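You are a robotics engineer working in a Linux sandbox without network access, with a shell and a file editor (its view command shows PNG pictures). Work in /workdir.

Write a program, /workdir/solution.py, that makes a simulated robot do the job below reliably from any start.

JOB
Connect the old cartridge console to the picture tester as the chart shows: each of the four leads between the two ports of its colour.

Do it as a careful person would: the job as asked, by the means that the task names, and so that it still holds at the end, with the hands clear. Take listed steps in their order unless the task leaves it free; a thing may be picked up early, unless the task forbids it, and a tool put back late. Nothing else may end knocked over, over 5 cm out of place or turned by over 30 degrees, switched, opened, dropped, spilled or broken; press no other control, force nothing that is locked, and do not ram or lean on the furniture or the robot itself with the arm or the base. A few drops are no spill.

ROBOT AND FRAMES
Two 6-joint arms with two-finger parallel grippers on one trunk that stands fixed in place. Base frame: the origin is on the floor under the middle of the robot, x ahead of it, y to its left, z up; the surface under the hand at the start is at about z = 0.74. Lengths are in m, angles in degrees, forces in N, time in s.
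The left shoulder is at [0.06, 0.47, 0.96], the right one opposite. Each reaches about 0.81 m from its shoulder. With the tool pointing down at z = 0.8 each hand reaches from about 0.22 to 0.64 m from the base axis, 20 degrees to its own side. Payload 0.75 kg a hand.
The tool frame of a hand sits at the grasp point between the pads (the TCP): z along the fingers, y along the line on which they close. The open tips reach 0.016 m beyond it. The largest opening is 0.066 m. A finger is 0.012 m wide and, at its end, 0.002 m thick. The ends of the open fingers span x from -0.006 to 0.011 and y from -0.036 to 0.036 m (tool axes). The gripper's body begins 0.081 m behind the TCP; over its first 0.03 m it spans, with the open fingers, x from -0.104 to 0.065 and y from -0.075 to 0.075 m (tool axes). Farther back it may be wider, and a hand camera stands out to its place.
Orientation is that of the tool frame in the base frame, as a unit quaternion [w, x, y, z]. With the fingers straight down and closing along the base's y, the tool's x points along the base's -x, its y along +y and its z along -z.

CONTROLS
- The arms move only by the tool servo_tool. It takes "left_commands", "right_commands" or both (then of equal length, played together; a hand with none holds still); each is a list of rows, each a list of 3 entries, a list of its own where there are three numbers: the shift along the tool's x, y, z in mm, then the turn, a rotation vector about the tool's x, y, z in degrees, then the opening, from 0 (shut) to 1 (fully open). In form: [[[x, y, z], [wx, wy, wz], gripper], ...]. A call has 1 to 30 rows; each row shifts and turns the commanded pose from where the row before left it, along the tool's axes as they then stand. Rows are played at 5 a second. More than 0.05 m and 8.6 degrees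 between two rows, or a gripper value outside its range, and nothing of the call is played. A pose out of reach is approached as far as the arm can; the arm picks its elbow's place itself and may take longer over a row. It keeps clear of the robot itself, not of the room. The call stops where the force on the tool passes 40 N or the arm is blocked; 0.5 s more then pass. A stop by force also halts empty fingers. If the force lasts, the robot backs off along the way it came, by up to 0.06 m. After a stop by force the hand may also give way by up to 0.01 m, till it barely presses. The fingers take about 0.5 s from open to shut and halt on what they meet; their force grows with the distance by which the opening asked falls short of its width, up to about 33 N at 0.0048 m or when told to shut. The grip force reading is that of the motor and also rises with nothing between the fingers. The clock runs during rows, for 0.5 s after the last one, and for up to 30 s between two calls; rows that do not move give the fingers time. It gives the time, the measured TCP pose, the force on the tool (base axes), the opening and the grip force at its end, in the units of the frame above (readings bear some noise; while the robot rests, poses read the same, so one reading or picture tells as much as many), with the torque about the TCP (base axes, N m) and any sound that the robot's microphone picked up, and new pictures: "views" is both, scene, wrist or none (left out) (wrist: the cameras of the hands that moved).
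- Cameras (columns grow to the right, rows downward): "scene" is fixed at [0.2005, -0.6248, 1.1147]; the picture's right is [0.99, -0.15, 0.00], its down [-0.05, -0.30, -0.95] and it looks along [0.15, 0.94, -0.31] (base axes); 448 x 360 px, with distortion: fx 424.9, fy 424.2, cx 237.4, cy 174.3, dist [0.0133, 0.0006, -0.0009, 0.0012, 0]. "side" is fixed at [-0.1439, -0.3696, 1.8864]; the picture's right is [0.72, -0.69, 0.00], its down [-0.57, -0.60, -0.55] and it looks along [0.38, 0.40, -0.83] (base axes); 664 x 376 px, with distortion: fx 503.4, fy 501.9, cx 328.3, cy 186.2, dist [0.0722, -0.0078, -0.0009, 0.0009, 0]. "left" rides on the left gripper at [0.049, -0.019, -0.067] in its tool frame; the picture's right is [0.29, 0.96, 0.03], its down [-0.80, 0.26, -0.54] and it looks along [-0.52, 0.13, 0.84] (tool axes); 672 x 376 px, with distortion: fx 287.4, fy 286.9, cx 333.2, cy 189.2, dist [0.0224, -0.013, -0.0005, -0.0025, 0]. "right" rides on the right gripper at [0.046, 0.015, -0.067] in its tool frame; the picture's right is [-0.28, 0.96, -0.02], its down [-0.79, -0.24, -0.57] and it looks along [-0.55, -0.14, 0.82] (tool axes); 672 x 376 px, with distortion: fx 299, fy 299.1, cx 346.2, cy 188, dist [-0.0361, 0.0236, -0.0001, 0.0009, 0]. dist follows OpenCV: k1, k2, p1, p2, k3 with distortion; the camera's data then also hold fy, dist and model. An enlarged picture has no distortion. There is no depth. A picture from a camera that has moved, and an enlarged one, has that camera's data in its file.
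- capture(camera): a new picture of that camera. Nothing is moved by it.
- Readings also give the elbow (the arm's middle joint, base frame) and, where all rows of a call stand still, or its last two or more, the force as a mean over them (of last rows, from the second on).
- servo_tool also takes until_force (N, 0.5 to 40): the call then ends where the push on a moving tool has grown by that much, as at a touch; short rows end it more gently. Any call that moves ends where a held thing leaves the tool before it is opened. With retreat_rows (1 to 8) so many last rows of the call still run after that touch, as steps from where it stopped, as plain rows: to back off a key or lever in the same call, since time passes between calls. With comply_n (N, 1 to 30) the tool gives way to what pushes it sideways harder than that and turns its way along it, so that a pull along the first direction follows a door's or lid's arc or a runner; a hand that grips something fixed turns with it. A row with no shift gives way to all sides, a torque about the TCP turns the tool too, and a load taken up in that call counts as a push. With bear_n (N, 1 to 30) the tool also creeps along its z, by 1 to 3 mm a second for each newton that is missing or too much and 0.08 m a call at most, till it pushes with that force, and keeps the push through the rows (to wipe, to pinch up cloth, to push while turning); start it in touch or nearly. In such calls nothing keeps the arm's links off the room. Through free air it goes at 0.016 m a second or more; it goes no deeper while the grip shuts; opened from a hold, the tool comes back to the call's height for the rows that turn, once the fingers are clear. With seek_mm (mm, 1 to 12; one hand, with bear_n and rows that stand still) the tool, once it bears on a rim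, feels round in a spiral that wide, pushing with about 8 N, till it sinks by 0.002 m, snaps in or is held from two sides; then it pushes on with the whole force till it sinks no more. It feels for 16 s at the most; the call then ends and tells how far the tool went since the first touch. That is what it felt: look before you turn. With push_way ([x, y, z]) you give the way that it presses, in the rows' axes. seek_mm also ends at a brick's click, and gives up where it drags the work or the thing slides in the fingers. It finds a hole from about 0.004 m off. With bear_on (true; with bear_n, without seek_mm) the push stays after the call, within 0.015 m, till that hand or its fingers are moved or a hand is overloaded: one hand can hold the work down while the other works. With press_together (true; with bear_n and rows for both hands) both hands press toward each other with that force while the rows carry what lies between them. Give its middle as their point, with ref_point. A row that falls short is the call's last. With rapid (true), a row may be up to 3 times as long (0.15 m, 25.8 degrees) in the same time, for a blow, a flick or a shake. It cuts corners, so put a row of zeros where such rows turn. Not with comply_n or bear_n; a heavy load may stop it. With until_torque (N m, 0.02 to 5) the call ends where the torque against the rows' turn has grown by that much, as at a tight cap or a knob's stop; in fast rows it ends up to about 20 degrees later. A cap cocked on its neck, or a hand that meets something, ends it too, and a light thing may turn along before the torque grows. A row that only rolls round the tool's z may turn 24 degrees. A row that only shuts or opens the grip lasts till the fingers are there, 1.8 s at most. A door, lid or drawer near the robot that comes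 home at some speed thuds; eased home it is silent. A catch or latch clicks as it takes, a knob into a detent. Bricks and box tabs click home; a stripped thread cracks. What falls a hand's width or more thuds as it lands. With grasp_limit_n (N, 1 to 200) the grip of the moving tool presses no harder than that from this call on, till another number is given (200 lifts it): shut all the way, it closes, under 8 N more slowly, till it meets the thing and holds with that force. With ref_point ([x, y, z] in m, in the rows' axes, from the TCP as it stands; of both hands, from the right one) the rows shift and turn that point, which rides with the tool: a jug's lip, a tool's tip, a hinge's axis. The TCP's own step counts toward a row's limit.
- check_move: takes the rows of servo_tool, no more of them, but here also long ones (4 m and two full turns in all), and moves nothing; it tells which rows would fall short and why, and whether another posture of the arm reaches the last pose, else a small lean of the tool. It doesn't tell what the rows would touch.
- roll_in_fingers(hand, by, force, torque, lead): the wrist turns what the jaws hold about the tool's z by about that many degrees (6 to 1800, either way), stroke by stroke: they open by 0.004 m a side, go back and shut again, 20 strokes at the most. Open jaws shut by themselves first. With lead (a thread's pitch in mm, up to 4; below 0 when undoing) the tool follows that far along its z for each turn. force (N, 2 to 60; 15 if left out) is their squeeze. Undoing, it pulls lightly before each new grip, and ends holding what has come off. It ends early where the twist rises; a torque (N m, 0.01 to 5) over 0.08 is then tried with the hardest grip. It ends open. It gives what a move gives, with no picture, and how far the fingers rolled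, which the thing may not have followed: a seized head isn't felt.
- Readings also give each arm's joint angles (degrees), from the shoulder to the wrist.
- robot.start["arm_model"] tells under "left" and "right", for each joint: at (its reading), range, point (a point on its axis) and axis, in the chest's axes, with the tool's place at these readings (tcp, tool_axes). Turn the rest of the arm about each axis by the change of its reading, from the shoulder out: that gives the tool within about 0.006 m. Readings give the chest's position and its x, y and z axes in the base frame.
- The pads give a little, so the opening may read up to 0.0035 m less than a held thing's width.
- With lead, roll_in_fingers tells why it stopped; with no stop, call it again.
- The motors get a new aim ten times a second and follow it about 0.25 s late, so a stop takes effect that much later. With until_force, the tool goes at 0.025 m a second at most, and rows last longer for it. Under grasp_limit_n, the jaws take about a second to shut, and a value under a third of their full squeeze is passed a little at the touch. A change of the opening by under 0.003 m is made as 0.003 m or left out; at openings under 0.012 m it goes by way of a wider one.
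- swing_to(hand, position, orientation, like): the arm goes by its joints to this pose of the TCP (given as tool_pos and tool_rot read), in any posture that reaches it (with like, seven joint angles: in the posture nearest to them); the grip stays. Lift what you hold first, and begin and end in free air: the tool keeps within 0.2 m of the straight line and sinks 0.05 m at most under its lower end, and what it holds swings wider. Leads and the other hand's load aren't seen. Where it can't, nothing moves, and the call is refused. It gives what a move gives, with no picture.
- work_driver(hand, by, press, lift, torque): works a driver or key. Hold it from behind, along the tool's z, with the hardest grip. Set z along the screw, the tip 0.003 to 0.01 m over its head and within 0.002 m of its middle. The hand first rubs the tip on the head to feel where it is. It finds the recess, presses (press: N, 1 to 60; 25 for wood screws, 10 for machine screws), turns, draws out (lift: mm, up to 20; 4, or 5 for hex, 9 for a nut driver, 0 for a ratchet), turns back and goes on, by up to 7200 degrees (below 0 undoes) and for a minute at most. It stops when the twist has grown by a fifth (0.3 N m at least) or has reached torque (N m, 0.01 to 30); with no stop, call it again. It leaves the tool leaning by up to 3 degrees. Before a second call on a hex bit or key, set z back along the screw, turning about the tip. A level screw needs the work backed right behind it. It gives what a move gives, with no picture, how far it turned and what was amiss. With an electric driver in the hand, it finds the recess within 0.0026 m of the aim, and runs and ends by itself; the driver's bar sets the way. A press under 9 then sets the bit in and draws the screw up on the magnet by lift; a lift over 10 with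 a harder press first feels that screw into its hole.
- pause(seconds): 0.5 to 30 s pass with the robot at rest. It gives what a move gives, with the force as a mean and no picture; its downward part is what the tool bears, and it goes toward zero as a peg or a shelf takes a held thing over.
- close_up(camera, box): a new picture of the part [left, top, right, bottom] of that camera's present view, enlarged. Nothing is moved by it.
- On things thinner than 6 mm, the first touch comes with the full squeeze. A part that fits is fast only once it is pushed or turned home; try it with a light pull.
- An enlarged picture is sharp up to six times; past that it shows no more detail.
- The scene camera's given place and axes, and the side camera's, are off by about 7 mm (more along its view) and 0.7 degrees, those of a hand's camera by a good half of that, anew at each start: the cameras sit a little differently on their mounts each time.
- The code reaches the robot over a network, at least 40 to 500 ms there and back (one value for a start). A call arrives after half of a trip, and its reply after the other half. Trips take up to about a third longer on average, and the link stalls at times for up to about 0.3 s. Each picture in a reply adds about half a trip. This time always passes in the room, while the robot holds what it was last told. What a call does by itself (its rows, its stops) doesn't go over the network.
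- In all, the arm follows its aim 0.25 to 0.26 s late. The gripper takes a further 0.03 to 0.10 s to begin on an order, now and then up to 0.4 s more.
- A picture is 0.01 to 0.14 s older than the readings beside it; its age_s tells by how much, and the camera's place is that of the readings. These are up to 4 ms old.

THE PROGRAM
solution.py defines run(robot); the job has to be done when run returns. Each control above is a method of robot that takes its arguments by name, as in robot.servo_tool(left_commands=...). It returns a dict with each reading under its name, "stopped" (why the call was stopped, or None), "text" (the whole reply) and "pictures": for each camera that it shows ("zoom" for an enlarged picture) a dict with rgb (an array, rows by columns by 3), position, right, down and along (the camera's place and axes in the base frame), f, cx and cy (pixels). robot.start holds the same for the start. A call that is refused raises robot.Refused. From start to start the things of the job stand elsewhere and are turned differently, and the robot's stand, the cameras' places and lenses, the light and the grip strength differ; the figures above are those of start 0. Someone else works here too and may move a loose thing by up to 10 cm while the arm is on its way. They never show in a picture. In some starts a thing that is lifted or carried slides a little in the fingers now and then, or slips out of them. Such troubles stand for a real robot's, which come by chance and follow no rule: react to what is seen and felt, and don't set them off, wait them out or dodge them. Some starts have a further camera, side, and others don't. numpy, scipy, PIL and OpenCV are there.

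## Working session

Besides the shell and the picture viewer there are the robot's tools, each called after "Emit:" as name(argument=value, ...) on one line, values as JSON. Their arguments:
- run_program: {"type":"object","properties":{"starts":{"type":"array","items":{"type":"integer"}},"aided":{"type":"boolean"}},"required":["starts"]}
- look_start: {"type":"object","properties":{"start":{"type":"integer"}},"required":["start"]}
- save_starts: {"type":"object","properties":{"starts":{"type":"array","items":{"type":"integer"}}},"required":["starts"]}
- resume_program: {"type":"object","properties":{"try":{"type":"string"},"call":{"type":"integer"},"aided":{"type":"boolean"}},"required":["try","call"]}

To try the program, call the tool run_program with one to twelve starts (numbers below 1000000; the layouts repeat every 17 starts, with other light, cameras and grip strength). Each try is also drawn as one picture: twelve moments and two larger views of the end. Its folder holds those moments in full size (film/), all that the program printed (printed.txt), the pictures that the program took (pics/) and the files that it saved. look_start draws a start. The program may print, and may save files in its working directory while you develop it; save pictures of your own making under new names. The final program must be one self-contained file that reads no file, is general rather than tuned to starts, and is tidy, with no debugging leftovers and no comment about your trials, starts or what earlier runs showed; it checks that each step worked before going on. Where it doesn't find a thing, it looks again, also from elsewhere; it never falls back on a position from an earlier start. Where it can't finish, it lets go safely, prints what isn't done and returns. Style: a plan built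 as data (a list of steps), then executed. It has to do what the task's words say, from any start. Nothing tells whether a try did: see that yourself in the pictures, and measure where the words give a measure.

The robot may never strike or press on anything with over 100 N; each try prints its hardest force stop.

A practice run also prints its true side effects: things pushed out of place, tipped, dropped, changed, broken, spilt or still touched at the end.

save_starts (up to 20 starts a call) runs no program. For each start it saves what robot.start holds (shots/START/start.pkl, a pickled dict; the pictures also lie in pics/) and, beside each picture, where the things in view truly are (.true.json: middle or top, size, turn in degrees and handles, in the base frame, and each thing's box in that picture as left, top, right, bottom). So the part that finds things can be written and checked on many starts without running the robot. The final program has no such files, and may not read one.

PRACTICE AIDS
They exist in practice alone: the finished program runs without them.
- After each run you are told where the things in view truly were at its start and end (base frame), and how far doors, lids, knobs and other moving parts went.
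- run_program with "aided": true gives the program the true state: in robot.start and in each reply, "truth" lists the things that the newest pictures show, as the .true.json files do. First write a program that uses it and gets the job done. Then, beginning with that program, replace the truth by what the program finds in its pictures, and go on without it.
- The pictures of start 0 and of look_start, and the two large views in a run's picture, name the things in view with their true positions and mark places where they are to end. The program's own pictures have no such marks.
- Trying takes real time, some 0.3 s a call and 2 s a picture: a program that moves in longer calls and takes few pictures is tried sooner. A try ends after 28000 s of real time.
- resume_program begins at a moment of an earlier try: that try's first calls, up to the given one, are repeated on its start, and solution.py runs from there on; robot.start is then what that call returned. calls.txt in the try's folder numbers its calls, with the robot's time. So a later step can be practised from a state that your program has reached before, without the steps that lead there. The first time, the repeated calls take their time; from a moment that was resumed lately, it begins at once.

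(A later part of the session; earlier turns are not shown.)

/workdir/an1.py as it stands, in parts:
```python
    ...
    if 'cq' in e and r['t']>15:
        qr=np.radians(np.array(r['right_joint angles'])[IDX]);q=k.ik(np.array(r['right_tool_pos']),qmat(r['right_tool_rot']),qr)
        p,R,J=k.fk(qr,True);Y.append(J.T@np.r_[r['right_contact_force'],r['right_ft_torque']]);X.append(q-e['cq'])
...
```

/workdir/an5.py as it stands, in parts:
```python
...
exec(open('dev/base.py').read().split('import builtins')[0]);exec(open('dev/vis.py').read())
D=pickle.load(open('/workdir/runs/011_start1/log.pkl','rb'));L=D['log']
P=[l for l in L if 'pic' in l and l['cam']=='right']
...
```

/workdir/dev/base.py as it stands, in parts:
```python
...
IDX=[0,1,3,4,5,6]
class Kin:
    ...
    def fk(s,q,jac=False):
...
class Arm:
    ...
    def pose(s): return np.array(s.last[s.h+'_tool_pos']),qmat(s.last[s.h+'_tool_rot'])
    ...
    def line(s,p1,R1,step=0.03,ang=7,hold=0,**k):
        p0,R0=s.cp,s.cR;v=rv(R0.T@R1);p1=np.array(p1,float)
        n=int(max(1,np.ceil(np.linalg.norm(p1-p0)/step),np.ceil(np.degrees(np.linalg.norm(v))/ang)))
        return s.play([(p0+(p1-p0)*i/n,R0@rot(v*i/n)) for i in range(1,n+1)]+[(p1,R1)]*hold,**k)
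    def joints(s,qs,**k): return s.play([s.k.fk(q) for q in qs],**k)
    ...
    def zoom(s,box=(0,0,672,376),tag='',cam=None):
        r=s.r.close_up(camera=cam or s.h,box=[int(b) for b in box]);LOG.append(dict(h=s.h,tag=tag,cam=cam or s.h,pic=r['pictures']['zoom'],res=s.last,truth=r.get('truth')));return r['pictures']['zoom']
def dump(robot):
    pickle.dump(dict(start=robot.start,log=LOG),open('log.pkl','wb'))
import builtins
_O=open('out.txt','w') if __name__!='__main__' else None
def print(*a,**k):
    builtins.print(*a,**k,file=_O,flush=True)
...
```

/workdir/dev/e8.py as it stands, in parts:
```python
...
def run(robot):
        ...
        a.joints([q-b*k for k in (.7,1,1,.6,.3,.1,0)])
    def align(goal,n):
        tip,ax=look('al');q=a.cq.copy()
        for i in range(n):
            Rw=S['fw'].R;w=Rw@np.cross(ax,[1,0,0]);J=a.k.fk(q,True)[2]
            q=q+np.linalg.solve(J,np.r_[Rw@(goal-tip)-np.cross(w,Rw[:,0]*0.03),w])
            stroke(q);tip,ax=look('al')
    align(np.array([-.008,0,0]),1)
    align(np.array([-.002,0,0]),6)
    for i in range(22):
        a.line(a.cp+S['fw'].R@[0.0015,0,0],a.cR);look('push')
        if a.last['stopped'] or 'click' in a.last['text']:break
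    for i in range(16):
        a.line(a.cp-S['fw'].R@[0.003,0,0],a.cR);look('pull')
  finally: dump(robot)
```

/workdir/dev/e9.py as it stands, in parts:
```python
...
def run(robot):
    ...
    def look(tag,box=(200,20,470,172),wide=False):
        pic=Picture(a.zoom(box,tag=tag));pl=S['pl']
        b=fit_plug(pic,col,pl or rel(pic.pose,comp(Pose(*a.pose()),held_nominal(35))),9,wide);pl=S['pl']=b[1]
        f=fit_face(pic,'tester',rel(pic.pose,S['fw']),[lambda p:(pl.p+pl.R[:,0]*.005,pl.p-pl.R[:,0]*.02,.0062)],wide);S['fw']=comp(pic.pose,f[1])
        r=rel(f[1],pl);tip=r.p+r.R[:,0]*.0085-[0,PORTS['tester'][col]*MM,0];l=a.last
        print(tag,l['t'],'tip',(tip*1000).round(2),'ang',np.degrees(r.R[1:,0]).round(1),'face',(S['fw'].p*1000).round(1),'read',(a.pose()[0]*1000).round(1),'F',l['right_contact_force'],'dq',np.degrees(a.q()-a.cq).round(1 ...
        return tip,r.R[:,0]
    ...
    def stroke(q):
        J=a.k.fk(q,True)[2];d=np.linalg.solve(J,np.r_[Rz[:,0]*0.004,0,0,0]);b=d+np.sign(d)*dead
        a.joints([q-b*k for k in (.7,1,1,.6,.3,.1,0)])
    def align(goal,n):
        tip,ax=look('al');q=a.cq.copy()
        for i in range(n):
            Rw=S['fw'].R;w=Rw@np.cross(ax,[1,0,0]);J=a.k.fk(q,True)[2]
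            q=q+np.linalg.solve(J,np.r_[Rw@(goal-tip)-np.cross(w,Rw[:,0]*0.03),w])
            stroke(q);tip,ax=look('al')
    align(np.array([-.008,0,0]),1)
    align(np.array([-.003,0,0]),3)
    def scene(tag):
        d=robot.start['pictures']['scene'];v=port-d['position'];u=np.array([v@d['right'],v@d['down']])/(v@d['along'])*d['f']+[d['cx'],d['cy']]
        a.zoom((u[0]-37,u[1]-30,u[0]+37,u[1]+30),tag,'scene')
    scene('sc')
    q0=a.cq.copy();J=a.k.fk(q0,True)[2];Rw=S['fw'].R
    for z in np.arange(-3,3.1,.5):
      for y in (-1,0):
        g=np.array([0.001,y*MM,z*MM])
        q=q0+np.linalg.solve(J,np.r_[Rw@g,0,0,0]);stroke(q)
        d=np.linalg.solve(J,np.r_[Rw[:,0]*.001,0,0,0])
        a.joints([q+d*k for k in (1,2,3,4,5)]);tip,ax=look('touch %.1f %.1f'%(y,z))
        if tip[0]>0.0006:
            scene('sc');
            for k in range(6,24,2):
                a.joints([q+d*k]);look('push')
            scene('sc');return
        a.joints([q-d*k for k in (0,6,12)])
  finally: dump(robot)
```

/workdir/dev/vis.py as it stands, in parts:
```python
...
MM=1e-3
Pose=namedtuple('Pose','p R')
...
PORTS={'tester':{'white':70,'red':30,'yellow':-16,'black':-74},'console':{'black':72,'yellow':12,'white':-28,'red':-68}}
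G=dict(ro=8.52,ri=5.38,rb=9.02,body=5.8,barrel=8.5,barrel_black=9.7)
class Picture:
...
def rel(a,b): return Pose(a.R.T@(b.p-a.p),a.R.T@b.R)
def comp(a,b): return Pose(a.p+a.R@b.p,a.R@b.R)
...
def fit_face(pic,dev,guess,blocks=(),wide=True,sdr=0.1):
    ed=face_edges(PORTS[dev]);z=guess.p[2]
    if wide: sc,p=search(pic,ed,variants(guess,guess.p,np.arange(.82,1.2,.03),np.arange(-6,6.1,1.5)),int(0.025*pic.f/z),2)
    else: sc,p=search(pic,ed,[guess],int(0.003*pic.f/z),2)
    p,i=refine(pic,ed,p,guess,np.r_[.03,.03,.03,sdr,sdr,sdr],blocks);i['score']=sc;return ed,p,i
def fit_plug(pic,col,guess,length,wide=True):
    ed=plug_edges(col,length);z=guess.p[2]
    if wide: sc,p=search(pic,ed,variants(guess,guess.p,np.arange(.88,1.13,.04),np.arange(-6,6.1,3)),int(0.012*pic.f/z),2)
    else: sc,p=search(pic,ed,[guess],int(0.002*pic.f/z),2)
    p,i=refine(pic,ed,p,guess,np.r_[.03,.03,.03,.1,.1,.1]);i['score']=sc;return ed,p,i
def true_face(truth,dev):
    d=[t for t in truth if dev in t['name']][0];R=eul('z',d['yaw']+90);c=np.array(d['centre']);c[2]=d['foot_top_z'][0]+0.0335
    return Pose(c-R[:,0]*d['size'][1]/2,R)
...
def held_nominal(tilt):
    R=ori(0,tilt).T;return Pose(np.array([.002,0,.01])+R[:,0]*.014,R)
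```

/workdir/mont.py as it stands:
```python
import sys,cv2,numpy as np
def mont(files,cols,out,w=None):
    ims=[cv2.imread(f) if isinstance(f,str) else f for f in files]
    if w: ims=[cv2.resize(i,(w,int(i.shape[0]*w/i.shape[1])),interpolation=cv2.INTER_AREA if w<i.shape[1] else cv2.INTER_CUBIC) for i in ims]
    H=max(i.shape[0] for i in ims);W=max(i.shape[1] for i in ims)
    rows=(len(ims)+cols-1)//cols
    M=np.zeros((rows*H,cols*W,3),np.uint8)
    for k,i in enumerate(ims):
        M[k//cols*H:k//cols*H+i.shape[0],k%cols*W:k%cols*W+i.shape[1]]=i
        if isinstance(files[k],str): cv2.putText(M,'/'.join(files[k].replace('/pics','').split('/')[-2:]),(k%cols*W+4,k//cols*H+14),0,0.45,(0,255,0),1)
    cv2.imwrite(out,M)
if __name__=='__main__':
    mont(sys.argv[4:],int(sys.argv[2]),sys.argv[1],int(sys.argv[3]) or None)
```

View /workdir/v/a.png

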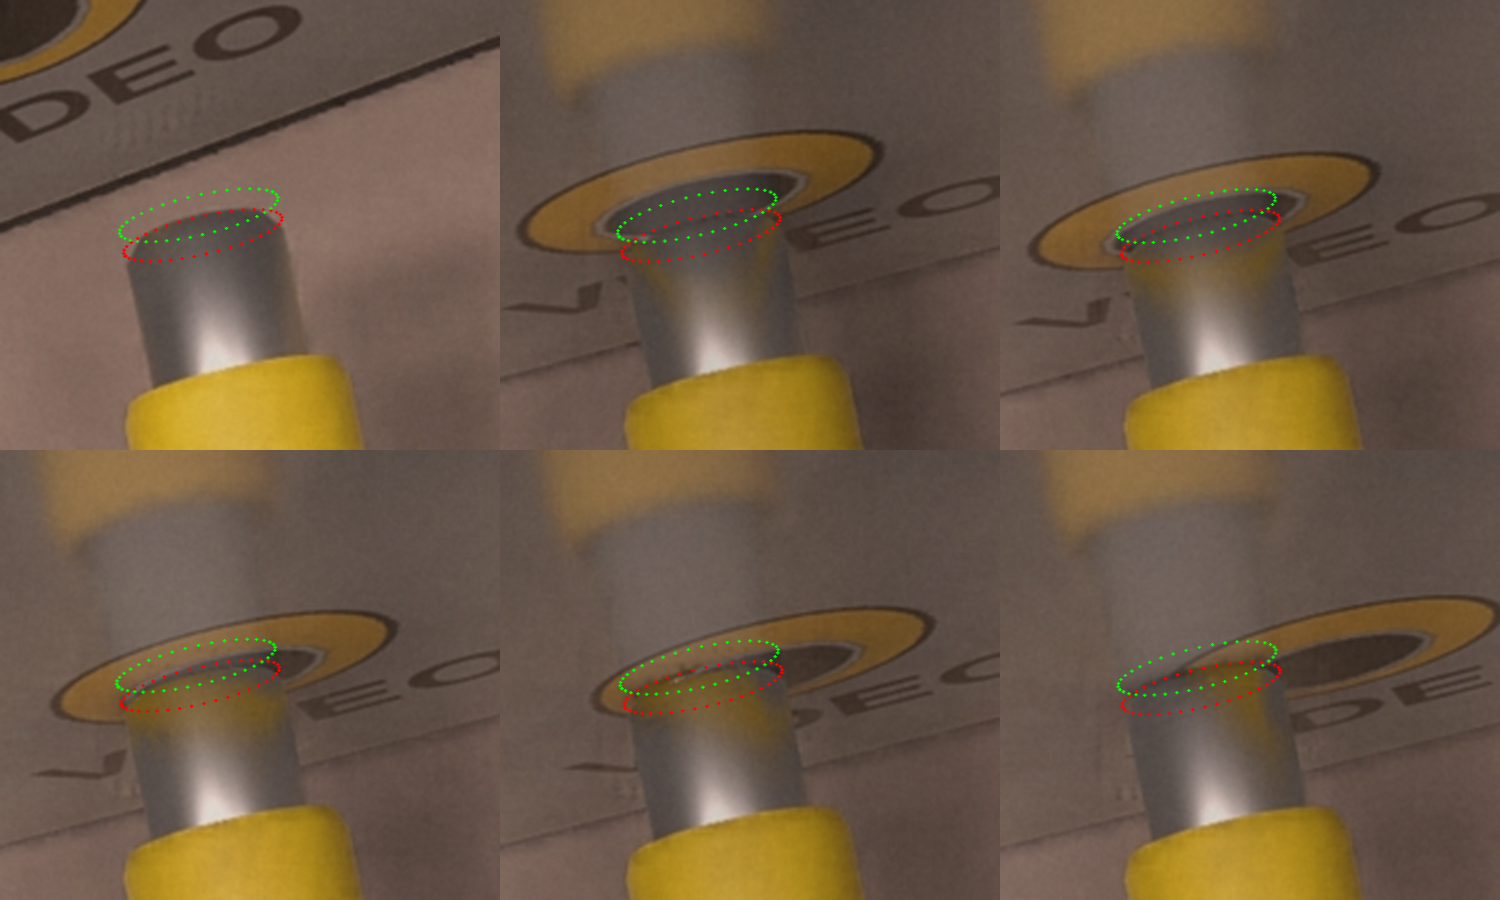

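```bash
cd /workdir && sed -i 's/body=5.8,barrel=8.5/body=6.03,barrel=7.85/' dev/vis.py && python3 - <<'E'
s=open('dev/e8.py').read().replace("r.R[:,0]*.0085","r.R[:,0]*G['barrel']*MM")
s=s.replace("b=d+np.sign(d)*dead","b=d+S.setdefault('sg',np.sign(d))*dead")
i=s.index("    align(np.array([-.002,0,0]),6)")
s=s[:i]+'''    align(np.array([-.003,0,0]),3)
    def scene(tag):
        d=robot.start['pictures']['scene'];v=port-d['position'];u=np.array([v@d['right'],v@d['down']])/(v@d['along'])*d['f']+[d['cx'],d['cy']]
        a.zoom((u[0]-37,u[1]-30,u[0]+37,u[1]+30),tag,'scene')
    q0=a.cq.copy();J=a.k.fk(q0,True)[2];Rw=S['fw'].R;g=np.array([0.001,0,0])
    for i in range(12):
        q=q0+np.linalg.solve(J,np.r_[Rw@g,0,0,0]);stroke(q);look('pre')
        d=np.linalg.solve(J,np.r_[Rw[:,0]*.001,0,0,0])
        a.joints([q+d*k for k in (1,2,3,4,5)]);tip,ax=look('touch')
        if tip[0]>0.0006:
            scene('sc');
            for k in range(6,30,2):
                a.joints([q+d*k]);look('push')
                if 'click' in a.last['text']: print(a.last['text']);break
            scene('sc');return
        g[1:]-=tip[1:]*.7
        a.joints([q-d*k for k in (0,6,12)])
  finally: dump(robot)
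'''
open('dev/e9.py','w').write(s)
E
cat dev/base.py dev/vis.py dev/e9.py > solution.py
```

```text
(no output)
```

Emit:
run_program(starts=[1], aided=true)

```text
start 1: the program ran to its end; ended at 94 s after 86 calls; force stops 0; side effects: av video tester plug is still touched; picture: runs/012_start1/film.png
truly, at the start (base frame, m): red lead middle [0.337, 0.176, 0.748]; red plug middle [0.361, 0.457, 0.75], turned -6.0 degrees; red plug middle [0.308, -0.104, 0.75], turned -5.0 degrees; black lead middle [0.334, 0.035, 0.748]; black plug middle [0.38, 0.313, 0.75], turned -19.0 degrees; black plug middle [0.307, -0.247, 0.75], turned -5.0 degrees; yellow lead middle [0.406, 0.172, 0.747]; yellow plug middle [0.426, 0.455, 0.75], turned -4.0 degrees; yellow plug middle [0.387, -0.111, 0.75], turned -4.0 degrees; white lead middle [0.454, 0.149, 0.747]; white plug middle [0.485, 0.431, 0.75], turned -6.0 degrees; white plug middle [0.423, -0.133, 0.75], turned -6.0 degrees; picture tester middle [0.535, -0.07, 0.786], turned -89.0 degrees; old cartridge console middle [0.546, 0.247, 0.791], turned -87.0 degrees
truly, at the end (base frame, m): red lead middle [0.337, 0.176, 0.748]; red plug middle [0.361, 0.457, 0.75], turned -6.0 degrees; red plug middle [0.308, -0.104, 0.75], turned -5.0 degrees; black lead middle [0.334, 0.035, 0.748]; black plug middle [0.38, 0.313, 0.75], turned -19.0 degrees; black plug middle [0.307, -0.247, 0.75], turned -5.0 degrees; yellow lead middle [0.404, 0.15, 0.75]; yellow plug middle [0.425, 0.433, 0.75], turned -4.0 degrees; yellow plug middle [0.445, -0.09, 0.77], turned 88.0 degrees; white lead middle [0.454, 0.149, 0.747]; white plug middle [0.485, 0.431, 0.75], turned -6.0 degrees; white plug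 middle [0.423, -0.133, 0.75], turned -6.0 degrees; picture tester middle [0.535, -0.07, 0.786], turned -89.0 degrees; wiring chart middle [0.728, 0.09, 0.888], turned -92.0 degrees; video board leaflet middle [0.593, -0.136, 0.536], turned -2.0 degrees; old cartridge console middle [0.546, 0.247, 0.791], turned -87.0 degrees
```

```bash
cd /workdir && cat runs/012_start1/out.txt | cut -c1-330 | sed 's/face \[[^]]*\]//'
```

```text
first 18.9 tip [-15.74  -8.38  -2.74] ang [-3.9 -0.7]  read [439.1 -87.8 793.1] F [0.0, 0.8, 1.1] dq [ 0.1 -0.4 -0.5  0.3 -0.  -0.1] true [-40.  -4.   3.] 0.88 1.0
al 18.9 tip [-16.34  -9.     0.52] ang [-3.8  0.5]  read [439.1 -87.8 793.1] F [0.0, 0.8, 1.1] dq [ 0.1 -0.4 -0.5  0.3 -0.  -0.1] true [-40.  -4.   3.] 0.69 1.0
al 22.4 tip [-11.05  -2.14  -2.02] ang [ 0.2 -0. ]  read [443.9 -83.9 790.2] F [-2.5, -3.2, 0.2] dq [ 0.2 -0.6  0.4  0.3 -0.  -0.2] true [-35.   1.   1.] 0.7 1.0
al 22.4 tip [-11.07  -2.49  -2.61] ang [ 0.2 -0. ]  read [443.9 -83.9 790.2] F [-2.5, -3.2, 0.2] dq [ 0.2 -0.6  0.4  0.3 -0.  -0.2] true [-35.   1.   1.] 0.68 1.0
al 24.9 tip [-2.2   0.86  0.04] ang [0.3 0.1]  read [452.3 -80.8 792.2] F [-2.8, -3.4, 0.4] dq [ 0.1 -0.5  0.4  0.1 -0.2 -0. ] true [-26.   3.   3.] 0.72 1.0
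al 27.2 tip [-3.98  0.25 -0.57] ang [-0.1  0.1]  read [450.2 -81.2 791.7] F [-2.9, -3.0, 1.2] dq [ 0.3 -0.5  0.6 -0.2 -0.3  0.6] true [-28.   2.   2.] 0.69 1.0
al 29.5 tip [-2.84  0.58  0.22] ang [ 0.1 -0.1]  read [451.8 -81.1 792.3] F [-2.4, -4.3, 1.2] dq [ 0.2 -0.4  0.3  0.2 -0.1 -0.2] true [-27.   2.   3.] 0.69 1.0
pre 31.8 tip [-1.04 -0.31  0.41] ang [-0.4 -0. ]  read [453.6 -81.7 792.5] F [-2.5, -3.9, 1.3] dq [ 0.1 -0.3  0.2  0.1  0.1  0.2] true [-25.   2.   3.] 0.77 1.0
touch 33.7 tip [ 0.2   1.48 -0.03] ang [-0.1 -0.3]  read [454.8 -80.1 792. ] F [-3.9, -4.2, 1.7] dq [ 0.5 -0.5  0.5  0.2  0.1  0.3] true [-24.   4.   3.] 0.77 1.0
pre 37.4 tip [-1.87 -1.12 -1.  ] ang [-0.  -0.3]  read [452.7 -82.9 791.7] F [-2.6, -3.7, 1.8] dq [ 0.2 -0.4  0.4  0.1 -0.1 -0. ] true [-26.   1.   2.] 0.78 1.0
touch 39.2 tip [-0.    0.59 -0.56] ang [-0.  -0.3]  read [454.6 -81.  791.3] F [-2.8, -3.2, 0.5] dq [ 0.6 -0.4  0.7 -0.1 -0.1  0.4] true [-24.   3.   2.] 0.81 1.0
pre 42.7 tip [-1.86 -1.36  0.05] ang [-0.1 -0.1]  read [452.7 -83.  792.6] F [-1.9, -3.5, 0.7] dq [ 0.2 -0.4  0.5 -0.1 -0.2  0.3] true [-26.   1.   3.] 0.8 1.0
touch 44.6 tip [ 0.06 -0.14  0.17] ang [-0.1 -0.1]  read [454.6 -81.7 792.2] F [-4.2, -3.5, 0.9] dq [ 0.6 -0.5  0.9 -0.4 -0.2  0.8] true [-24.   2.   3.] 0.85 1.0
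pre 48.1 tip [-1.86 -1.59 -0.13] ang [ 0.1 -0.2]  read [452.7 -83.5 792.4] F [-3.0, -3.3, 1.1] dq [ 0.1 -0.5  0.6  0.  -0.3 -0.1] true [-26.   0.   3.] 0.81 1.0
touch 50.0 tip [-0.11 -0.27  0.19] ang [ 0.1 -0.1]  read [454.6 -82.  792.2] F [-4.5, -3.6, 1.3] dq [ 0.5 -0.6  0.9  0.1 -0.3  0.1] true [-24.   2.   3.] 0.82 1.0
pre 53.4 tip [-2.29 -1.54  0.09] ang [-0.2  0. ]  read [452.3 -83.1 792.7] F [-2.1, -2.5, 1.4] dq [ 0.2 -0.6  0.8 -0.2 -0.4  0.7] true [-26.   1.   3.] 0.77 1.0
touch 55.3 tip [ 0.14 -0.6  -0.07] ang [-0.4  0.1]  read [454.7 -82.  791.7] F [-3.9, -4.0, 2.0] dq [ 0.5 -0.6  1.  -0.2 -0.3  0.9] true [-24.   2.   3.] 0.82 1.0
pre 58.8 tip [-2.93 -2.03  0.44] ang [-0.3 -0. ]  read [451.4 -83.4 793. ] F [-2.0, -2.6, 1.4] dq [ 0.2 -0.8  1.1 -0.4 -0.5  0.7] true [-27.   0.   4.] 0.75 1.0
touch 60.6 tip [0.1  0.08 0.06] ang [-0.3  0.2]  read [454.8 -81.3 791.8] F [-3.7, -3.1, 1.4] dq [ 0.5 -0.6  1.  -0.4 -0.4  1. ] true [-24.   2.   3.] 0.86 1.0
pre 64.1 tip [-2.73 -0.96 -0.16] ang [-0.2 -0.2]  read [451.9 -82.5 792.4] F [-2.8, -3.4, 0.4] dq [ 0.2 -0.5  0.6  0.1 -0.2  0.2] true [-27.   1.   3.] 0.72 1.0
touch 66.0 tip [-0.08  0.13 -0.28] ang [-0.2 -0. ]  read [454.7 -81.5 791.7] F [-3.7, -3.0, 0.8] dq [ 0.5 -0.6  0.9 -0.2 -0.3  0.6] true [-24.   2.   3.] 0.84 1.0
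pre 69.5 tip [-2.42 -1.45  0.1 ] ang [-0.3 -0.1]  read [452.1 -83.  792.7] F [-2.2, -3.2, 0.7] dq [ 0.2 -0.5  0.6  0.1 -0.1  0.1] true [-26.   1.   3.] 0.77 1.0
touch 71.4 tip [0.02 0.25 0.15] ang [-0.3  0. ]  read [454.9 -81.2 791.9] F [-2.9, -2.9, 2.0] dq [ 0.5 -0.5  0.7 -0.1 -0.   0.5] true [-24.   2.   3.] 0.84 1.0
pre 74.9 tip [-3.12 -2.52 -0.38] ang [-0.4  0.1]  read [451.4 -83.8 792.1] F [-1.9, -3.1, -0.2] dq [ 0.3 -0.6  1.  -0.4 -0.3  0.8] true [-27.   0.   3.] 0.79 1.0
touch 76.8 tip [-0.28 -0.65  0.22] ang [-0.4  0.3]  read [454.3 -82.2 792.4] F [-3.1, -3.1, 1.3] dq [ 0.5 -0.7  1.1 -0.5 -0.2  1.1] true [-24.   1.   3.] 0.78 1.0
pre 80.3 tip [-2.94 -0.99 -1.13] ang [-0.1 -0.3]  read [451.6 -82.7 791.4] F [-2.4, -4.3, 0.9] dq [ 0.3 -0.5  0.7 -0.3 -0.2  0.5] true [-27.   1.   2.] 0.73 1.0
touch 82.2 tip [-0.11  0.14 -0.32] ang [-0.2 -0.1]  read [454.5 -81.4 791.8] F [-4.3, -3.9, 0.3] dq [ 0.5 -0.6  1.  -0.2 -0.3  0.5] true [-24.   2.   2.] 0.84 1.0
pre 85.6 tip [-4.15 -1.6  -0.54] ang [-0.3 -0.1]  read [450.5 -83.1 792. ] F [-2.7, -3.6, 0.3] dq [ 0.4 -0.7  1.1 -0.5 -0.3  1. ] true [-28.   0.   3.] 0.73 1.0
touch 87.5 tip [-0.29 -0.61  0.36] ang [-0.5  0.2]  read [454.3 -81.9 792.1] F [-4.5, -3.8, 0.7] dq [ 0.5 -0.7  1.1 -0.5 -0.2  1.2] true [-24.   2.   3.] 0.77 1.0
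pre 91.0 tip [-4.78 -2.79 -1.22] ang [-0.4 -0.1]  read [449.7 -84.1 791.5] F [-1.9, -3.0, 1.4] dq [ 0.3 -0.9  1.6 -0.5 -0.6  1.1] true [-29.  -1.   2.] 0.73 1.0
touch 92.9 tip [-0.42 -1.22 -0.02] ang [-0.5  0.1]  read [454.3 -82.6 791.9] F [-3.3, -3.9, 1.1] dq [ 0.4 -0.9  1.4 -0.4 -0.6  1.2] true [-24.   1.   3.] 0.73 1.0
```

```bash
cd /workdir && grep -n "60\.[0-9] s" runs/012_start1/calls.txt; cat dev/e7.py | head -30
```

```text
54:54 60.6 s servo_tool
55:55 60.7 s close_up
def run(robot):
  try:
    a=Arm(robot,'right');l=Arm(robot,'left')
    T=robot.start['truth']
    l.line([0.36,0.45,1.05],DOWN)
    for arm,dev,sg in((a,'tester',-1),(l,'console',1)):
        F=true_face(T,dev);yaw=np.degrees(rv(F.R)[2])
        for off,t in(([-0.07,0,0.09],40),([-0.05,0,0.07],45)):
            p=F.p+F.R@off;R=ori(yaw,t,0,DOWN);arm.line(p,R);settle(arm,p,R,1);pic=Picture(arm.zoom(tag='face'))
            f=fit_face(pic,dev,rel(pic.pose,F))[1]
            for u in (-35,35):
                x,y=pic.project(f.p+f.R[:,1]*u*MM);y=max(y,63);arm.zoom((x-112,y-63,x+112,y+63),tag='face')
        arm.line([0.36,F.p[1]+sg*0.05,0.92],ori(0,0,0,DOWN))
        if arm is a:
          for R in (ori(0,0,0,DOWN),ori(90*sg,0)):
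            arm.line([0.36,F.p[1],0.88],R)
            for cam in('scene',):
                pic=Picture(robot.start['pictures'][cam]);P=rel(pic.pose,Pose(arm.pose()[0]+[0,0,.1],R)).p;x,y=pic.project(P);w=0.17*pic.f/P[2]
                arm.zoom(np.clip([x-w,y-w*.8,x+w,y+w*.8],0,[448,360,448,360]),cam=cam,tag='shape')
            arm.g=0.35
        arm.line([0.33,F.p[1]+sg*0.1,0.93],ori(90*sg,30))
        for g in (1,0.35,0):
            arm.g=g;arm.line(arm.cp,arm.cR);arm.zoom(tag=f'tips{g}')
        arm.zoom((224,80,448,206),tag='tipz')
        arm.line([0.36,sg*0.45,1.0],ori(90*sg,0))
  finally: dump(robot)
```

```bash
cd /workdir && cat > dev/e10.py <<'E'
def plug(a,col):
    return min([t for t in a.last['truth'] if t['name']==col+' plug'],key=lambda t:t['centre'][1])
def resume(robot,run,call,h='right'):
    D=pickle.load(open(f'/workdir/runs/{run}/log.pkl','rb'));a=Arm(robot,h,D['start'])
    l=[l for l in D['log'][:call] if 'cp' in l and l['h']==h][-1];a.cp,a.cR,a.cq=l['cp'],l['cR'],l['cq'];a.g=0;return a
K=np.array([71,130,170,70,100,5.])
def run(robot):
  try:
    a=resume(robot,'012_start1',54);col='yellow'
    F=true_face(a.last['truth'],'tester');Rz=F.R;port=F.p+Rz@[0,PORTS['tester'][col]*MM,0]
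    S=dict(fw=F,pl=None)
    def look(tag,box=(200,20,470,172),wide=False):
        pic=Picture(a.zoom(box,tag=tag));pl=S['pl']
        b=fit_plug(pic,col,pl or rel(pic.pose,comp(Pose(*a.pose()),held_nominal(35))),9,wide);pl=S['pl']=b[1]
        f=fit_face(pic,'tester',rel(pic.pose,S['fw']),[lambda p:(pl.p+pl.R[:,0]*.005,pl.p-pl.R[:,0]*.02,.0062)],wide);S['fw']=comp(pic.pose,f[1])
        r=rel(f[1],pl);tip=r.p+r.R[:,0]*G['barrel']*MM-[0,PORTS['tester'][col]*MM,0];l=a.last
        print(tag,l['t'],'tip',(tip*1000).round(2),'ang',np.degrees(r.R[1:,0]).round(1),'face',(S['fw'].p*1000).round(1),'read',(a.pose()[0]*1000).round(1),'F',l['right_contact_force'],l['right_ft_torque'],'dq',np.degrees(a.q()-a.cq).round(1),'true',(Rz.T@(plug(a,col)['centre']-port)*1000).round(0),round(f[2]['frac'],2),round(b[2]['frac'],2))
        return tip,r.R[:,0]
    look('first',(0,0,672,376),True);look('z')
    J=a.k.fk(a.cq,True)[2];x=S['fw'].R[:,0];arm=a.pose()[1]@[.002,0,.01]
    d=J.T@np.r_[x,np.cross(arm,x)]/K;q=a.cq.copy();print(np.degrees(d*10),J@d*10)
    for f in range(2,30,2):
        a.joints([q+d*f]);look('push %d'%f)
        if 'click' in a.last['text']: print(a.last['text']);break
  finally: dump(robot)
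E
cat dev/base.py dev/vis.py dev/e10.py > solution.py
```

```text
(no output)
```

Emit:
resume_program(try="012_start1", call=54, aided=true)

```text
start 1: the program ran to its end; ended at 77 s after 30 calls; force stops 0; side effects: av video tester plug is still touched; picture: runs/013_start1/film.png
truly, at the start (base frame, m): red lead middle [0.337, 0.176, 0.748]; red plug middle [0.361, 0.457, 0.75], turned -6.0 degrees; red plug middle [0.308, -0.104, 0.75], turned -5.0 degrees; black lead middle [0.334, 0.035, 0.748]; black plug middle [0.38, 0.313, 0.75], turned -19.0 degrees; black plug middle [0.307, -0.247, 0.75], turned -5.0 degrees; yellow lead middle [0.406, 0.172, 0.747]; yellow plug middle [0.426, 0.455, 0.75], turned -4.0 degrees; yellow plug middle [0.387, -0.111, 0.75], turned -4.0 degrees; white lead middle [0.454, 0.149, 0.747]; white plug middle [0.485, 0.431, 0.75], turned -6.0 degrees; white plug middle [0.423, -0.133, 0.75], turned -6.0 degrees; picture tester middle [0.535, -0.07, 0.786], turned -89.0 degrees; old cartridge console middle [0.546, 0.247, 0.791], turned -87.0 degrees
truly, at the end (base frame, m): red lead middle [0.337, 0.176, 0.748]; red plug middle [0.361, 0.457, 0.75], turned -6.0 degrees; red plug middle [0.308, -0.104, 0.75], turned -5.0 degrees; black lead middle [0.334, 0.035, 0.748]; black plug middle [0.38, 0.313, 0.75], turned -19.0 degrees; black plug middle [0.307, -0.247, 0.75], turned -5.0 degrees; yellow lead middle [0.423, 0.135, 0.757]; yellow plug middle [0.424, 0.417, 0.75], turned -4.0 degrees; yellow plug middle [0.49, -0.103, 0.787], turned 55.0 degrees; white lead middle [0.454, 0.149, 0.747]; white plug middle [0.485, 0.431, 0.75], turned -6.0 degrees; white plug middle [0.423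, -0.133, 0.75], turned -6.0 degrees; picture tester middle [0.558, -0.08, 0.788], turned -80.0 degrees; wiring chart middle [0.73, 0.091, 0.888], turned -92.0 degrees; video board leaflet middle [0.593, -0.136, 0.536], turned -2.0 degrees; old cartridge console middle [0.546, 0.247, 0.791], turned -87.0 degrees
```

```bash
cd /workdir && cat runs/013_start1/out.txt | cut -c1-330 | head -50
```

```text
first 60.6 tip [ 0.57  0.94 -3.68] ang [ 0.4 -1.4] face [485.2 -65.5 778.7] read [454.8 -81.4 791.9] F [-3.6, -3.4, 1.2] [0.07, -0.04, 0.05] dq [ 0.5 -0.6  1.1 -0.5 -0.5  1. ] true [-24.   2.   3.] 0.71 1.0
z 60.6 tip [ 0.1   0.12 -0.07] ang [-0.2 -0.1] face [485.2 -65.4 778.2] read [454.8 -81.4 791.9] F [-3.6, -3.4, 1.2] [0.07, -0.04, 0.05] dq [ 0.5 -0.6  1.1 -0.5 -0.5  1. ] true [-24.   2.   3.] 0.86 1.0
[-2.8384 -0.5946 -0.8458 -0.8518 -0.1503  0.0086] [ 0.0249 -0.0139  0.0112  0.0153 -0.0246 -0.0389]
push 2 62.9 tip [ 0.48  0.53 -0.08] ang [-0.1 -0.1] face [485.3 -65.5 778.3] read [455.1 -81.1 791.9] F [-4.6, -2.7, 1.6] [0.07, -0.04, 0.05] dq [ 0.9 -0.5  1.   0.5 -0.5 -0. ] true [-23.   3.   3.] 0.81 1.0
push 4 64.0 tip [0.91 0.33 0.26] ang [-0.6  0. ] face [484.9 -65.3 778.2] read [455.5 -80.9 791.9] F [-5.3, -1.1, -3.1] [-0.05, 0.19, -0.15] dq [ 1.6 -0.1  0.7  0.9  0.2  0.3] true [-23.   3.   3.] 0.84 1.0
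push 6 65.0 tip [0.9  0.31 0.36] ang [-0.7  0. ] face [485.  -65.2 778.1] read [455.5 -80.8 791.9] F [-8.8, -2.1, -3.9] [0.06, 0.2, 0.01] dq [ 2.1 -0.1  1.   0.7  0.   0.6] true [-23.   3.   3.] 0.84 1.0
push 8 66.1 tip [0.9  0.3  0.35] ang [-0.7  0. ] face [485.1 -65.1 778. ] read [455.5 -80.7 791.8] F [-11.3, -1.9, -4.8] [0.03, 0.24, 0.04] dq [2.7 0.1 1.1 0.9 0.1 0.7] true [-23.   3.   3.] 0.84 1.0
push 10 67.2 tip [1.06 0.3  0.09] ang [-0.4 -0.2] face [485.1 -65.1 778.2] read [455.6 -80.9 791.7] F [-12.0, -1.5, -1.2] [-0.08, 0.11, 0.01] dq [ 3.2  0.2  1.3  1.3  0.  -0.1] true [-23.   2.   3.] 0.84 1.0
push 12 68.3 tip [1.07 0.28 0.14] ang [-0.5 -0.1] face [485.  -65.  778.2] read [455.7 -80.8 791.7] F [-14.4, -3.3, -3.9] [-0.01, 0.17, 0.05] dq [ 3.8  0.3  1.4  1.5  0.1 -0. ] true [-23.   2.   3.] 0.84 1.0
push 14 69.3 tip [1.25 0.26 0.12] ang [-1.4 -0.6] face [486.5 -66.5 777.8] read [457.  -81.5 792.2] F [-13.2, -3.0, -5.3] [-0.1, 0.12, -0.07] dq [ 4.2  0.4  1.5  1.8  0.1 -0.1] true [-21.   2.   3.] 0.82 1.0
push 16 70.4 tip [ 1.49  0.18 -0.22] ang [-2.3 -1.2] face [488.2 -67.9 778. ] read [459.6 -83.5 792.3] F [-14.9, -2.7, -5.8] [-0.04, 0.27, 0.08] dq [ 4.4  0.5  1.8  1.7 -0.1 -0.1] true [-19.   0.   3.] 0.84 1.0
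push 18 71.4 tip [ 8.19 -2.45 11.17] ang [ -5.4 -13.4] face [490.3 -72.3 764.5] read [466.6 -87.4 793.8] F [-10.1, -0.5, -7.5] [0.01, 0.34, 0.07] dq [ 4.1  0.7  1.5  1.9 -0.1 -0.1] true [-12.  -5.   4.] 0.25 1.0
push 20 72.5 tip [  7.87 -10.71  17.78] ang [ -4.5 -14.5] face [491.  -65.7 755.9] read [467.6 -88.6 794.4] F [-14.2, -1.2, -5.7] [-0.08, 0.4, -0.08] dq [ 4.6  0.8  1.7  1.9 -0.  -0.1] true [-11.  -6.   5.] 0.39 1.0
push 22 73.5 tip [  9.14 -19.01  18.28] ang [ -5.6 -18.5] face [492.5 -60.2 754.1] read [471.8 -90.4 795.1] F [-14.8, 0.2, -3.3] [0.02, 0.34, -0.04] dq [ 4.7  1.   1.8  1.3 -0.3  0.6] true [-7. -8.  6.] 0.29 1.0
push 24 74.6 tip [  9.48 -23.58   5.84] ang [ -5.8 -20.5] face [494.  -59.5 765.3] read [477.3 -93.9 796.6] F [-14.8, -2.2, -5.5] [0.07, 0.16, 0.24] dq [ 4.6  1.1  1.7  1.6 -0.2 -0.5] true [ -2. -11.   7.] 0.35 1.0
push 26 75.7 tip [  9.56 -23.45 -23.25] ang [ -4.  -20.6] face [489.9 -56.7 791.6] read [480.6 -96.3 797.4] F [-14.8, -0.3, -5.4] [-0.02, 0.16, 0.17] dq [ 4.8  1.2  1.7  1.5 -0.2 -0.7] true [  2. -13.   8.] 0.38 1.0
push 28 76.8 tip [  9.95 -22.83 -16.61] ang [ -4.7 -22.2] face [493.7 -61.2 786. ] read [484.8 -98.8 798.9] F [-17.2, -1.4, -4.6] [0.11, 0.21, 0.3] dq [ 4.9  1.3  1.7  1.5 -0.1 -1. ] true [  6. -16.   9.] 0.51 0.96
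```

```bash
cd /workdir && python3 - <<'E'
import pickle,cv2,numpy as np
from mont import mont
L=pickle.load(open('/workdir/runs/013_start1/log.pkl','rb'))['log']
for l in L:
    if 'cp' in l:
        t=l['res']['text'];print([x for x in t.split('\n') if not x.startswith(('left_','right_','chest','t:'))][:3] if 1 else '', len(t))
P=[l for l in L if 'pic' in l]
ims=[P[i]['pic']['rgb'] for i in (1,5,9,10,12,15)]
cv2.imwrite('/workdir/v/a.png',cv2.resize(np.vstack([np.hstack(ims[:3]),np.hstack(ims[3:])]),None,fx=.7,fy=.7)[...,::-1])
E
```

```text
["right joints allow a turn about the tool's z of: [270.0, -70.0]"] 800
["right joints allow a turn about the tool's z of: [270.0, -70.0]"] 800
["right joints allow a turn about the tool's z of: [270.0, -70.0]"] 797
["right joints allow a turn about the tool's z of: [270.0, -70.0]"] 798
["right joints allow a turn about the tool's z of: [270.0, -70.0]"] 800
["right joints allow a turn about the tool's z of: [270.0, -70.0]"] 799
["right joints allow a turn about the tool's z of: [270.0, -70.0]"] 801
["right joints allow a turn about the tool's z of: [270.0, -70.0]"] 801
["right joints allow a turn about the tool's z of: [270.0, -70.0]"] 801
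["right joints allow a turn about the tool's z of: [270.0, -70.0]"] 800
["right joints allow a turn about the tool's z of: [270.0, -70.0]"] 799
["right joints allow a turn about the tool's z of: [270.0, -70.0]"] 801
["right joints allow a turn about the tool's z of: [270.0, -70.0]"] 799
["right joints allow a turn about the tool's z of: [270.0, -70.0]"] 797
```

View /workdir/v/a.png

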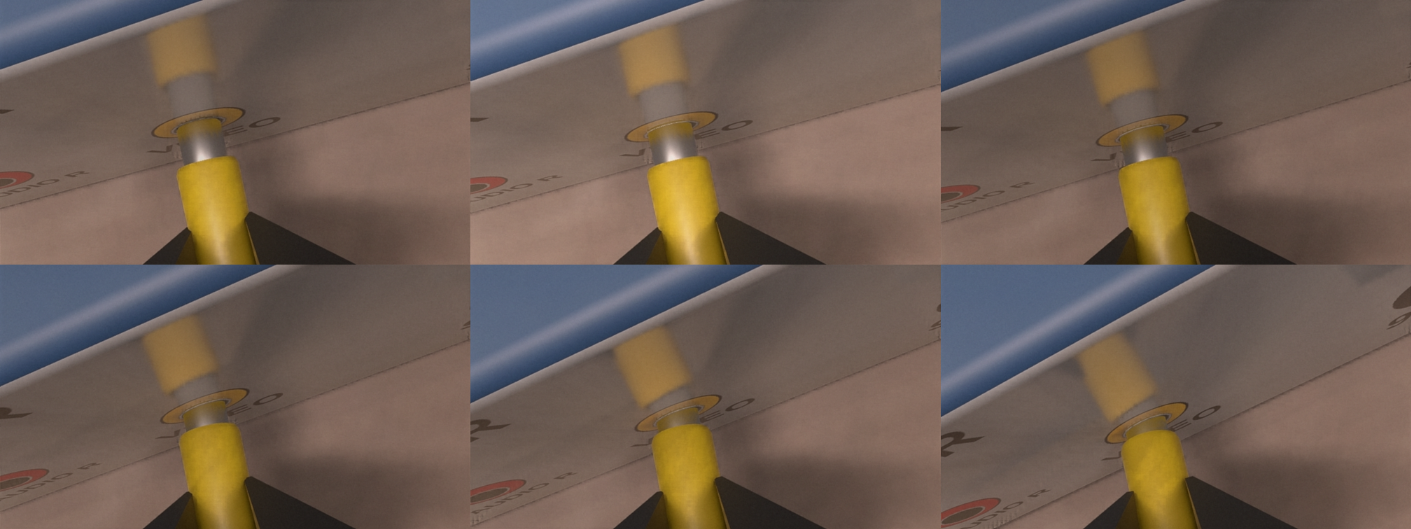

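```bash
cd /workdir && cat > an6.py <<'E'
__name__='__main__'
exec(open('dev/base.py').read().split('import builtins')[0])
st=pickle.load(open('/workdir/runs/012_start1/log.pkl','rb'))['start'];k=Kin(st,'right')
im=np.full((700,1500,3),255,np.uint8)
for run,c in(('010_start1',(255,0,0)),('013_start1',(0,0,255)),('011_start1',(0,150,0))):
    L=pickle.load(open(f'/workdir/runs/{run}/log.pkl','rb'))['log'];X=[];Y=[]
    for l in L:
        if 'cp' in l:
            r=l['res'];q=np.radians(np.array(r['right_joint angles'])[IDX]);J=k.fk(q,True)[2]
            X.append(np.degrees(l['cq']-q));Y.append(-J.T@np.r_[r['right_contact_force'],r['right_ft_torque']])
    X=np.array(X);Y=np.array(Y)
    print(run,np.degrees(q),[np.round(np.polyfit(np.radians(X[:,i]),Y[:,i],1),1).tolist() for i in range(6)])
    for i in range(6):
        sx=[45,100,100,100,100,100][i];sy=[20,30,30,40,60,400][i]
        P=np.c_[i%3*500+250+X[:,i]*sx,i//3*350+175-Y[:,i]*sy].astype(np.int32)
        for p in P: cv2.circle(im,tuple(int(x) for x in p),2,c,-1)
        cv2.line(im,(i%3*500,i//3*350+175),(i%3*500+490,i//3*350+175),0);cv2.line(im,(i%3*500+250,i//3*350),(i%3*500+250,i//3*350+340),0)
        cv2.putText(im,f'j{i} x+-{250/sx:.1f}deg y+-{175/sy:.2f}Nm',(i%3*500,i//3*350+20),0,.5,0)
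cv2.imwrite('v/a.png',im)
E
python3 an6.py
```

```text
010_start1 [ 54.5  41.7  90.2 -47.7  36.1 -93.8] [[75.7, 0.1], [29.8, 0.1], [174.0, -1.6], [66.5, 0.0], [150.3, 0.1], [4.9, -0.0]]
013_start1 [ 49.8  41.3  86.4 -46.   36.1 -99.4] [[64.4, 0.1], [116.0, -3.0], [179.0, 0.0], [51.7, -0.3], [41.4, -0.6], [8.1, 0.0]]
011_start1 [ 53.9  41.4  88.7 -44.4  36.1 -98.5] [[30.6, -0.1], [25.6, 0.1], [66.4, -1.2], [7.4, -0.1], [-1.3, -0.5], [0.1, -0.0]]
```

View /workdir/v/a.png

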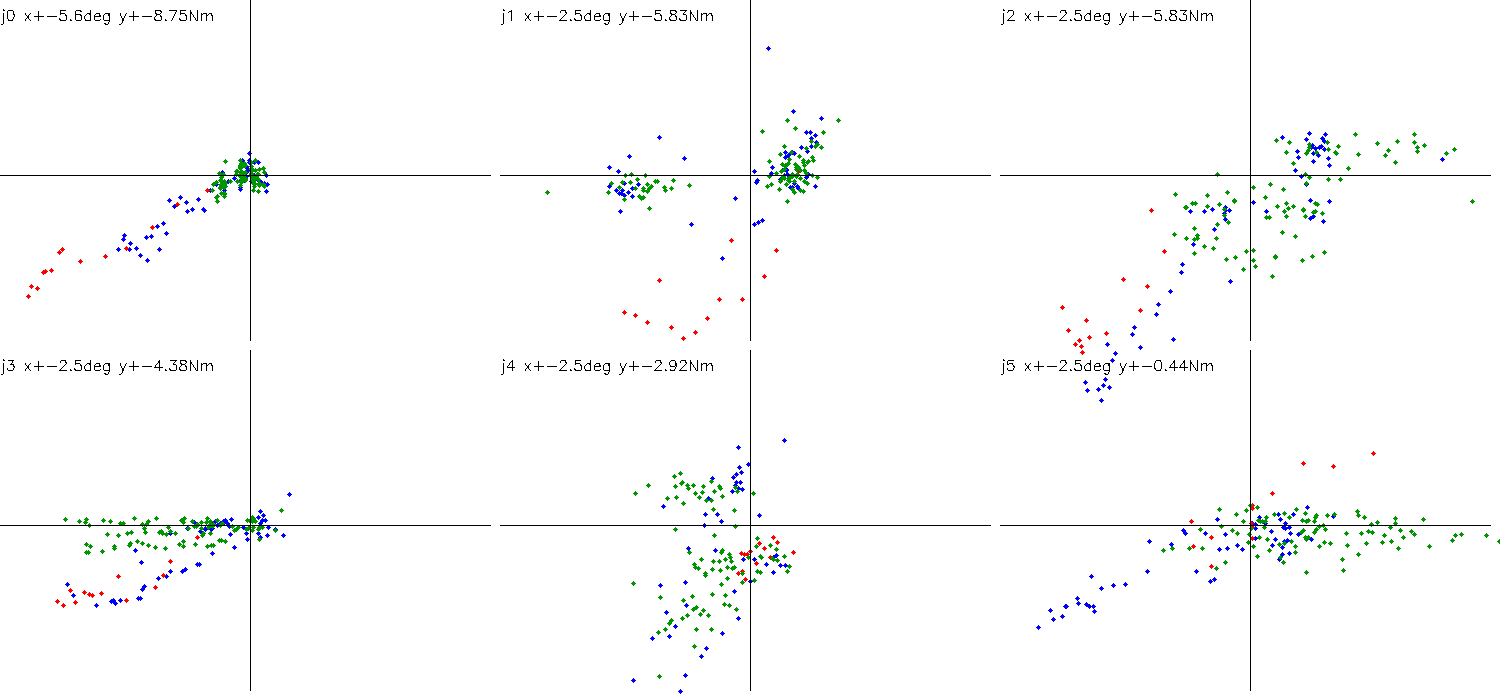

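```bash
cd /workdir && python3 - <<'E'
s=open('dev/e10.py').read()
s=s.replace("x=S['fw'].R[:,0];arm","x=S['fw'].R@[1,0,-.3];arm").replace("range(2,30,2)","range(2,24,2)")
s=s.replace("if 'click' in a.last['text']: print(a.last['text']);break","if len(a.last['text'])>830: print(a.last['text'])")
open('dev/e10.py','w').write(s)
E
cat dev/base.py dev/vis.py dev/e10.py > solution.py
```

```text
(no output)
```

Emit:
resume_program(try="012_start1", call=54, aided=true)

```text
start 1: the program ran to its end; ended at 74 s after 24 calls; force stops 0; side effects: av video tester plug is still touched; picture: runs/014_start1/film.png
truly, at the start (base frame, m): red lead middle [0.337, 0.176, 0.748]; red plug middle [0.361, 0.457, 0.75], turned -6.0 degrees; red plug middle [0.308, -0.104, 0.75], turned -5.0 degrees; black lead middle [0.334, 0.035, 0.748]; black plug middle [0.38, 0.313, 0.75], turned -19.0 degrees; black plug middle [0.307, -0.247, 0.75], turned -5.0 degrees; yellow lead middle [0.406, 0.172, 0.747]; yellow plug middle [0.426, 0.455, 0.75], turned -4.0 degrees; yellow plug middle [0.387, -0.111, 0.75], turned -4.0 degrees; white lead middle [0.454, 0.149, 0.747]; white plug middle [0.485, 0.431, 0.75], turned -6.0 degrees; white plug middle [0.423, -0.133, 0.75], turned -6.0 degrees; picture tester middle [0.535, -0.07, 0.786], turned -89.0 degrees; old cartridge console middle [0.546, 0.247, 0.791], turned -87.0 degrees
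truly, at the end (base frame, m): red lead middle [0.337, 0.176, 0.748]; red plug middle [0.361, 0.457, 0.75], turned -6.0 degrees; red plug middle [0.308, -0.104, 0.75], turned -5.0 degrees; black lead middle [0.334, 0.035, 0.748]; black plug middle [0.38, 0.313, 0.75], turned -19.0 degrees; black plug middle [0.307, -0.247, 0.75], turned -5.0 degrees; yellow lead middle [0.407, 0.151, 0.752]; yellow plug middle [0.425, 0.433, 0.75], turned -4.0 degrees; yellow plug middle [0.465, -0.085, 0.78], turned 91.0 degrees; white lead middle [0.454, 0.149, 0.747]; white plug middle [0.485, 0.431, 0.75], turned -6.0 degrees; white plug middle [0.423, -0.133, 0.75], turned -6.0 degrees; picture tester middle [0.535, -0.07, 0.786], turned -89.0 degrees; wiring chart middle [0.728, 0.09, 0.888], turned -92.0 degrees; video board leaflet middle [0.593, -0.136, 0.536], turned -2.0 degrees; old cartridge console middle [0.546, 0.247, 0.791], turned -87.0 degrees
```

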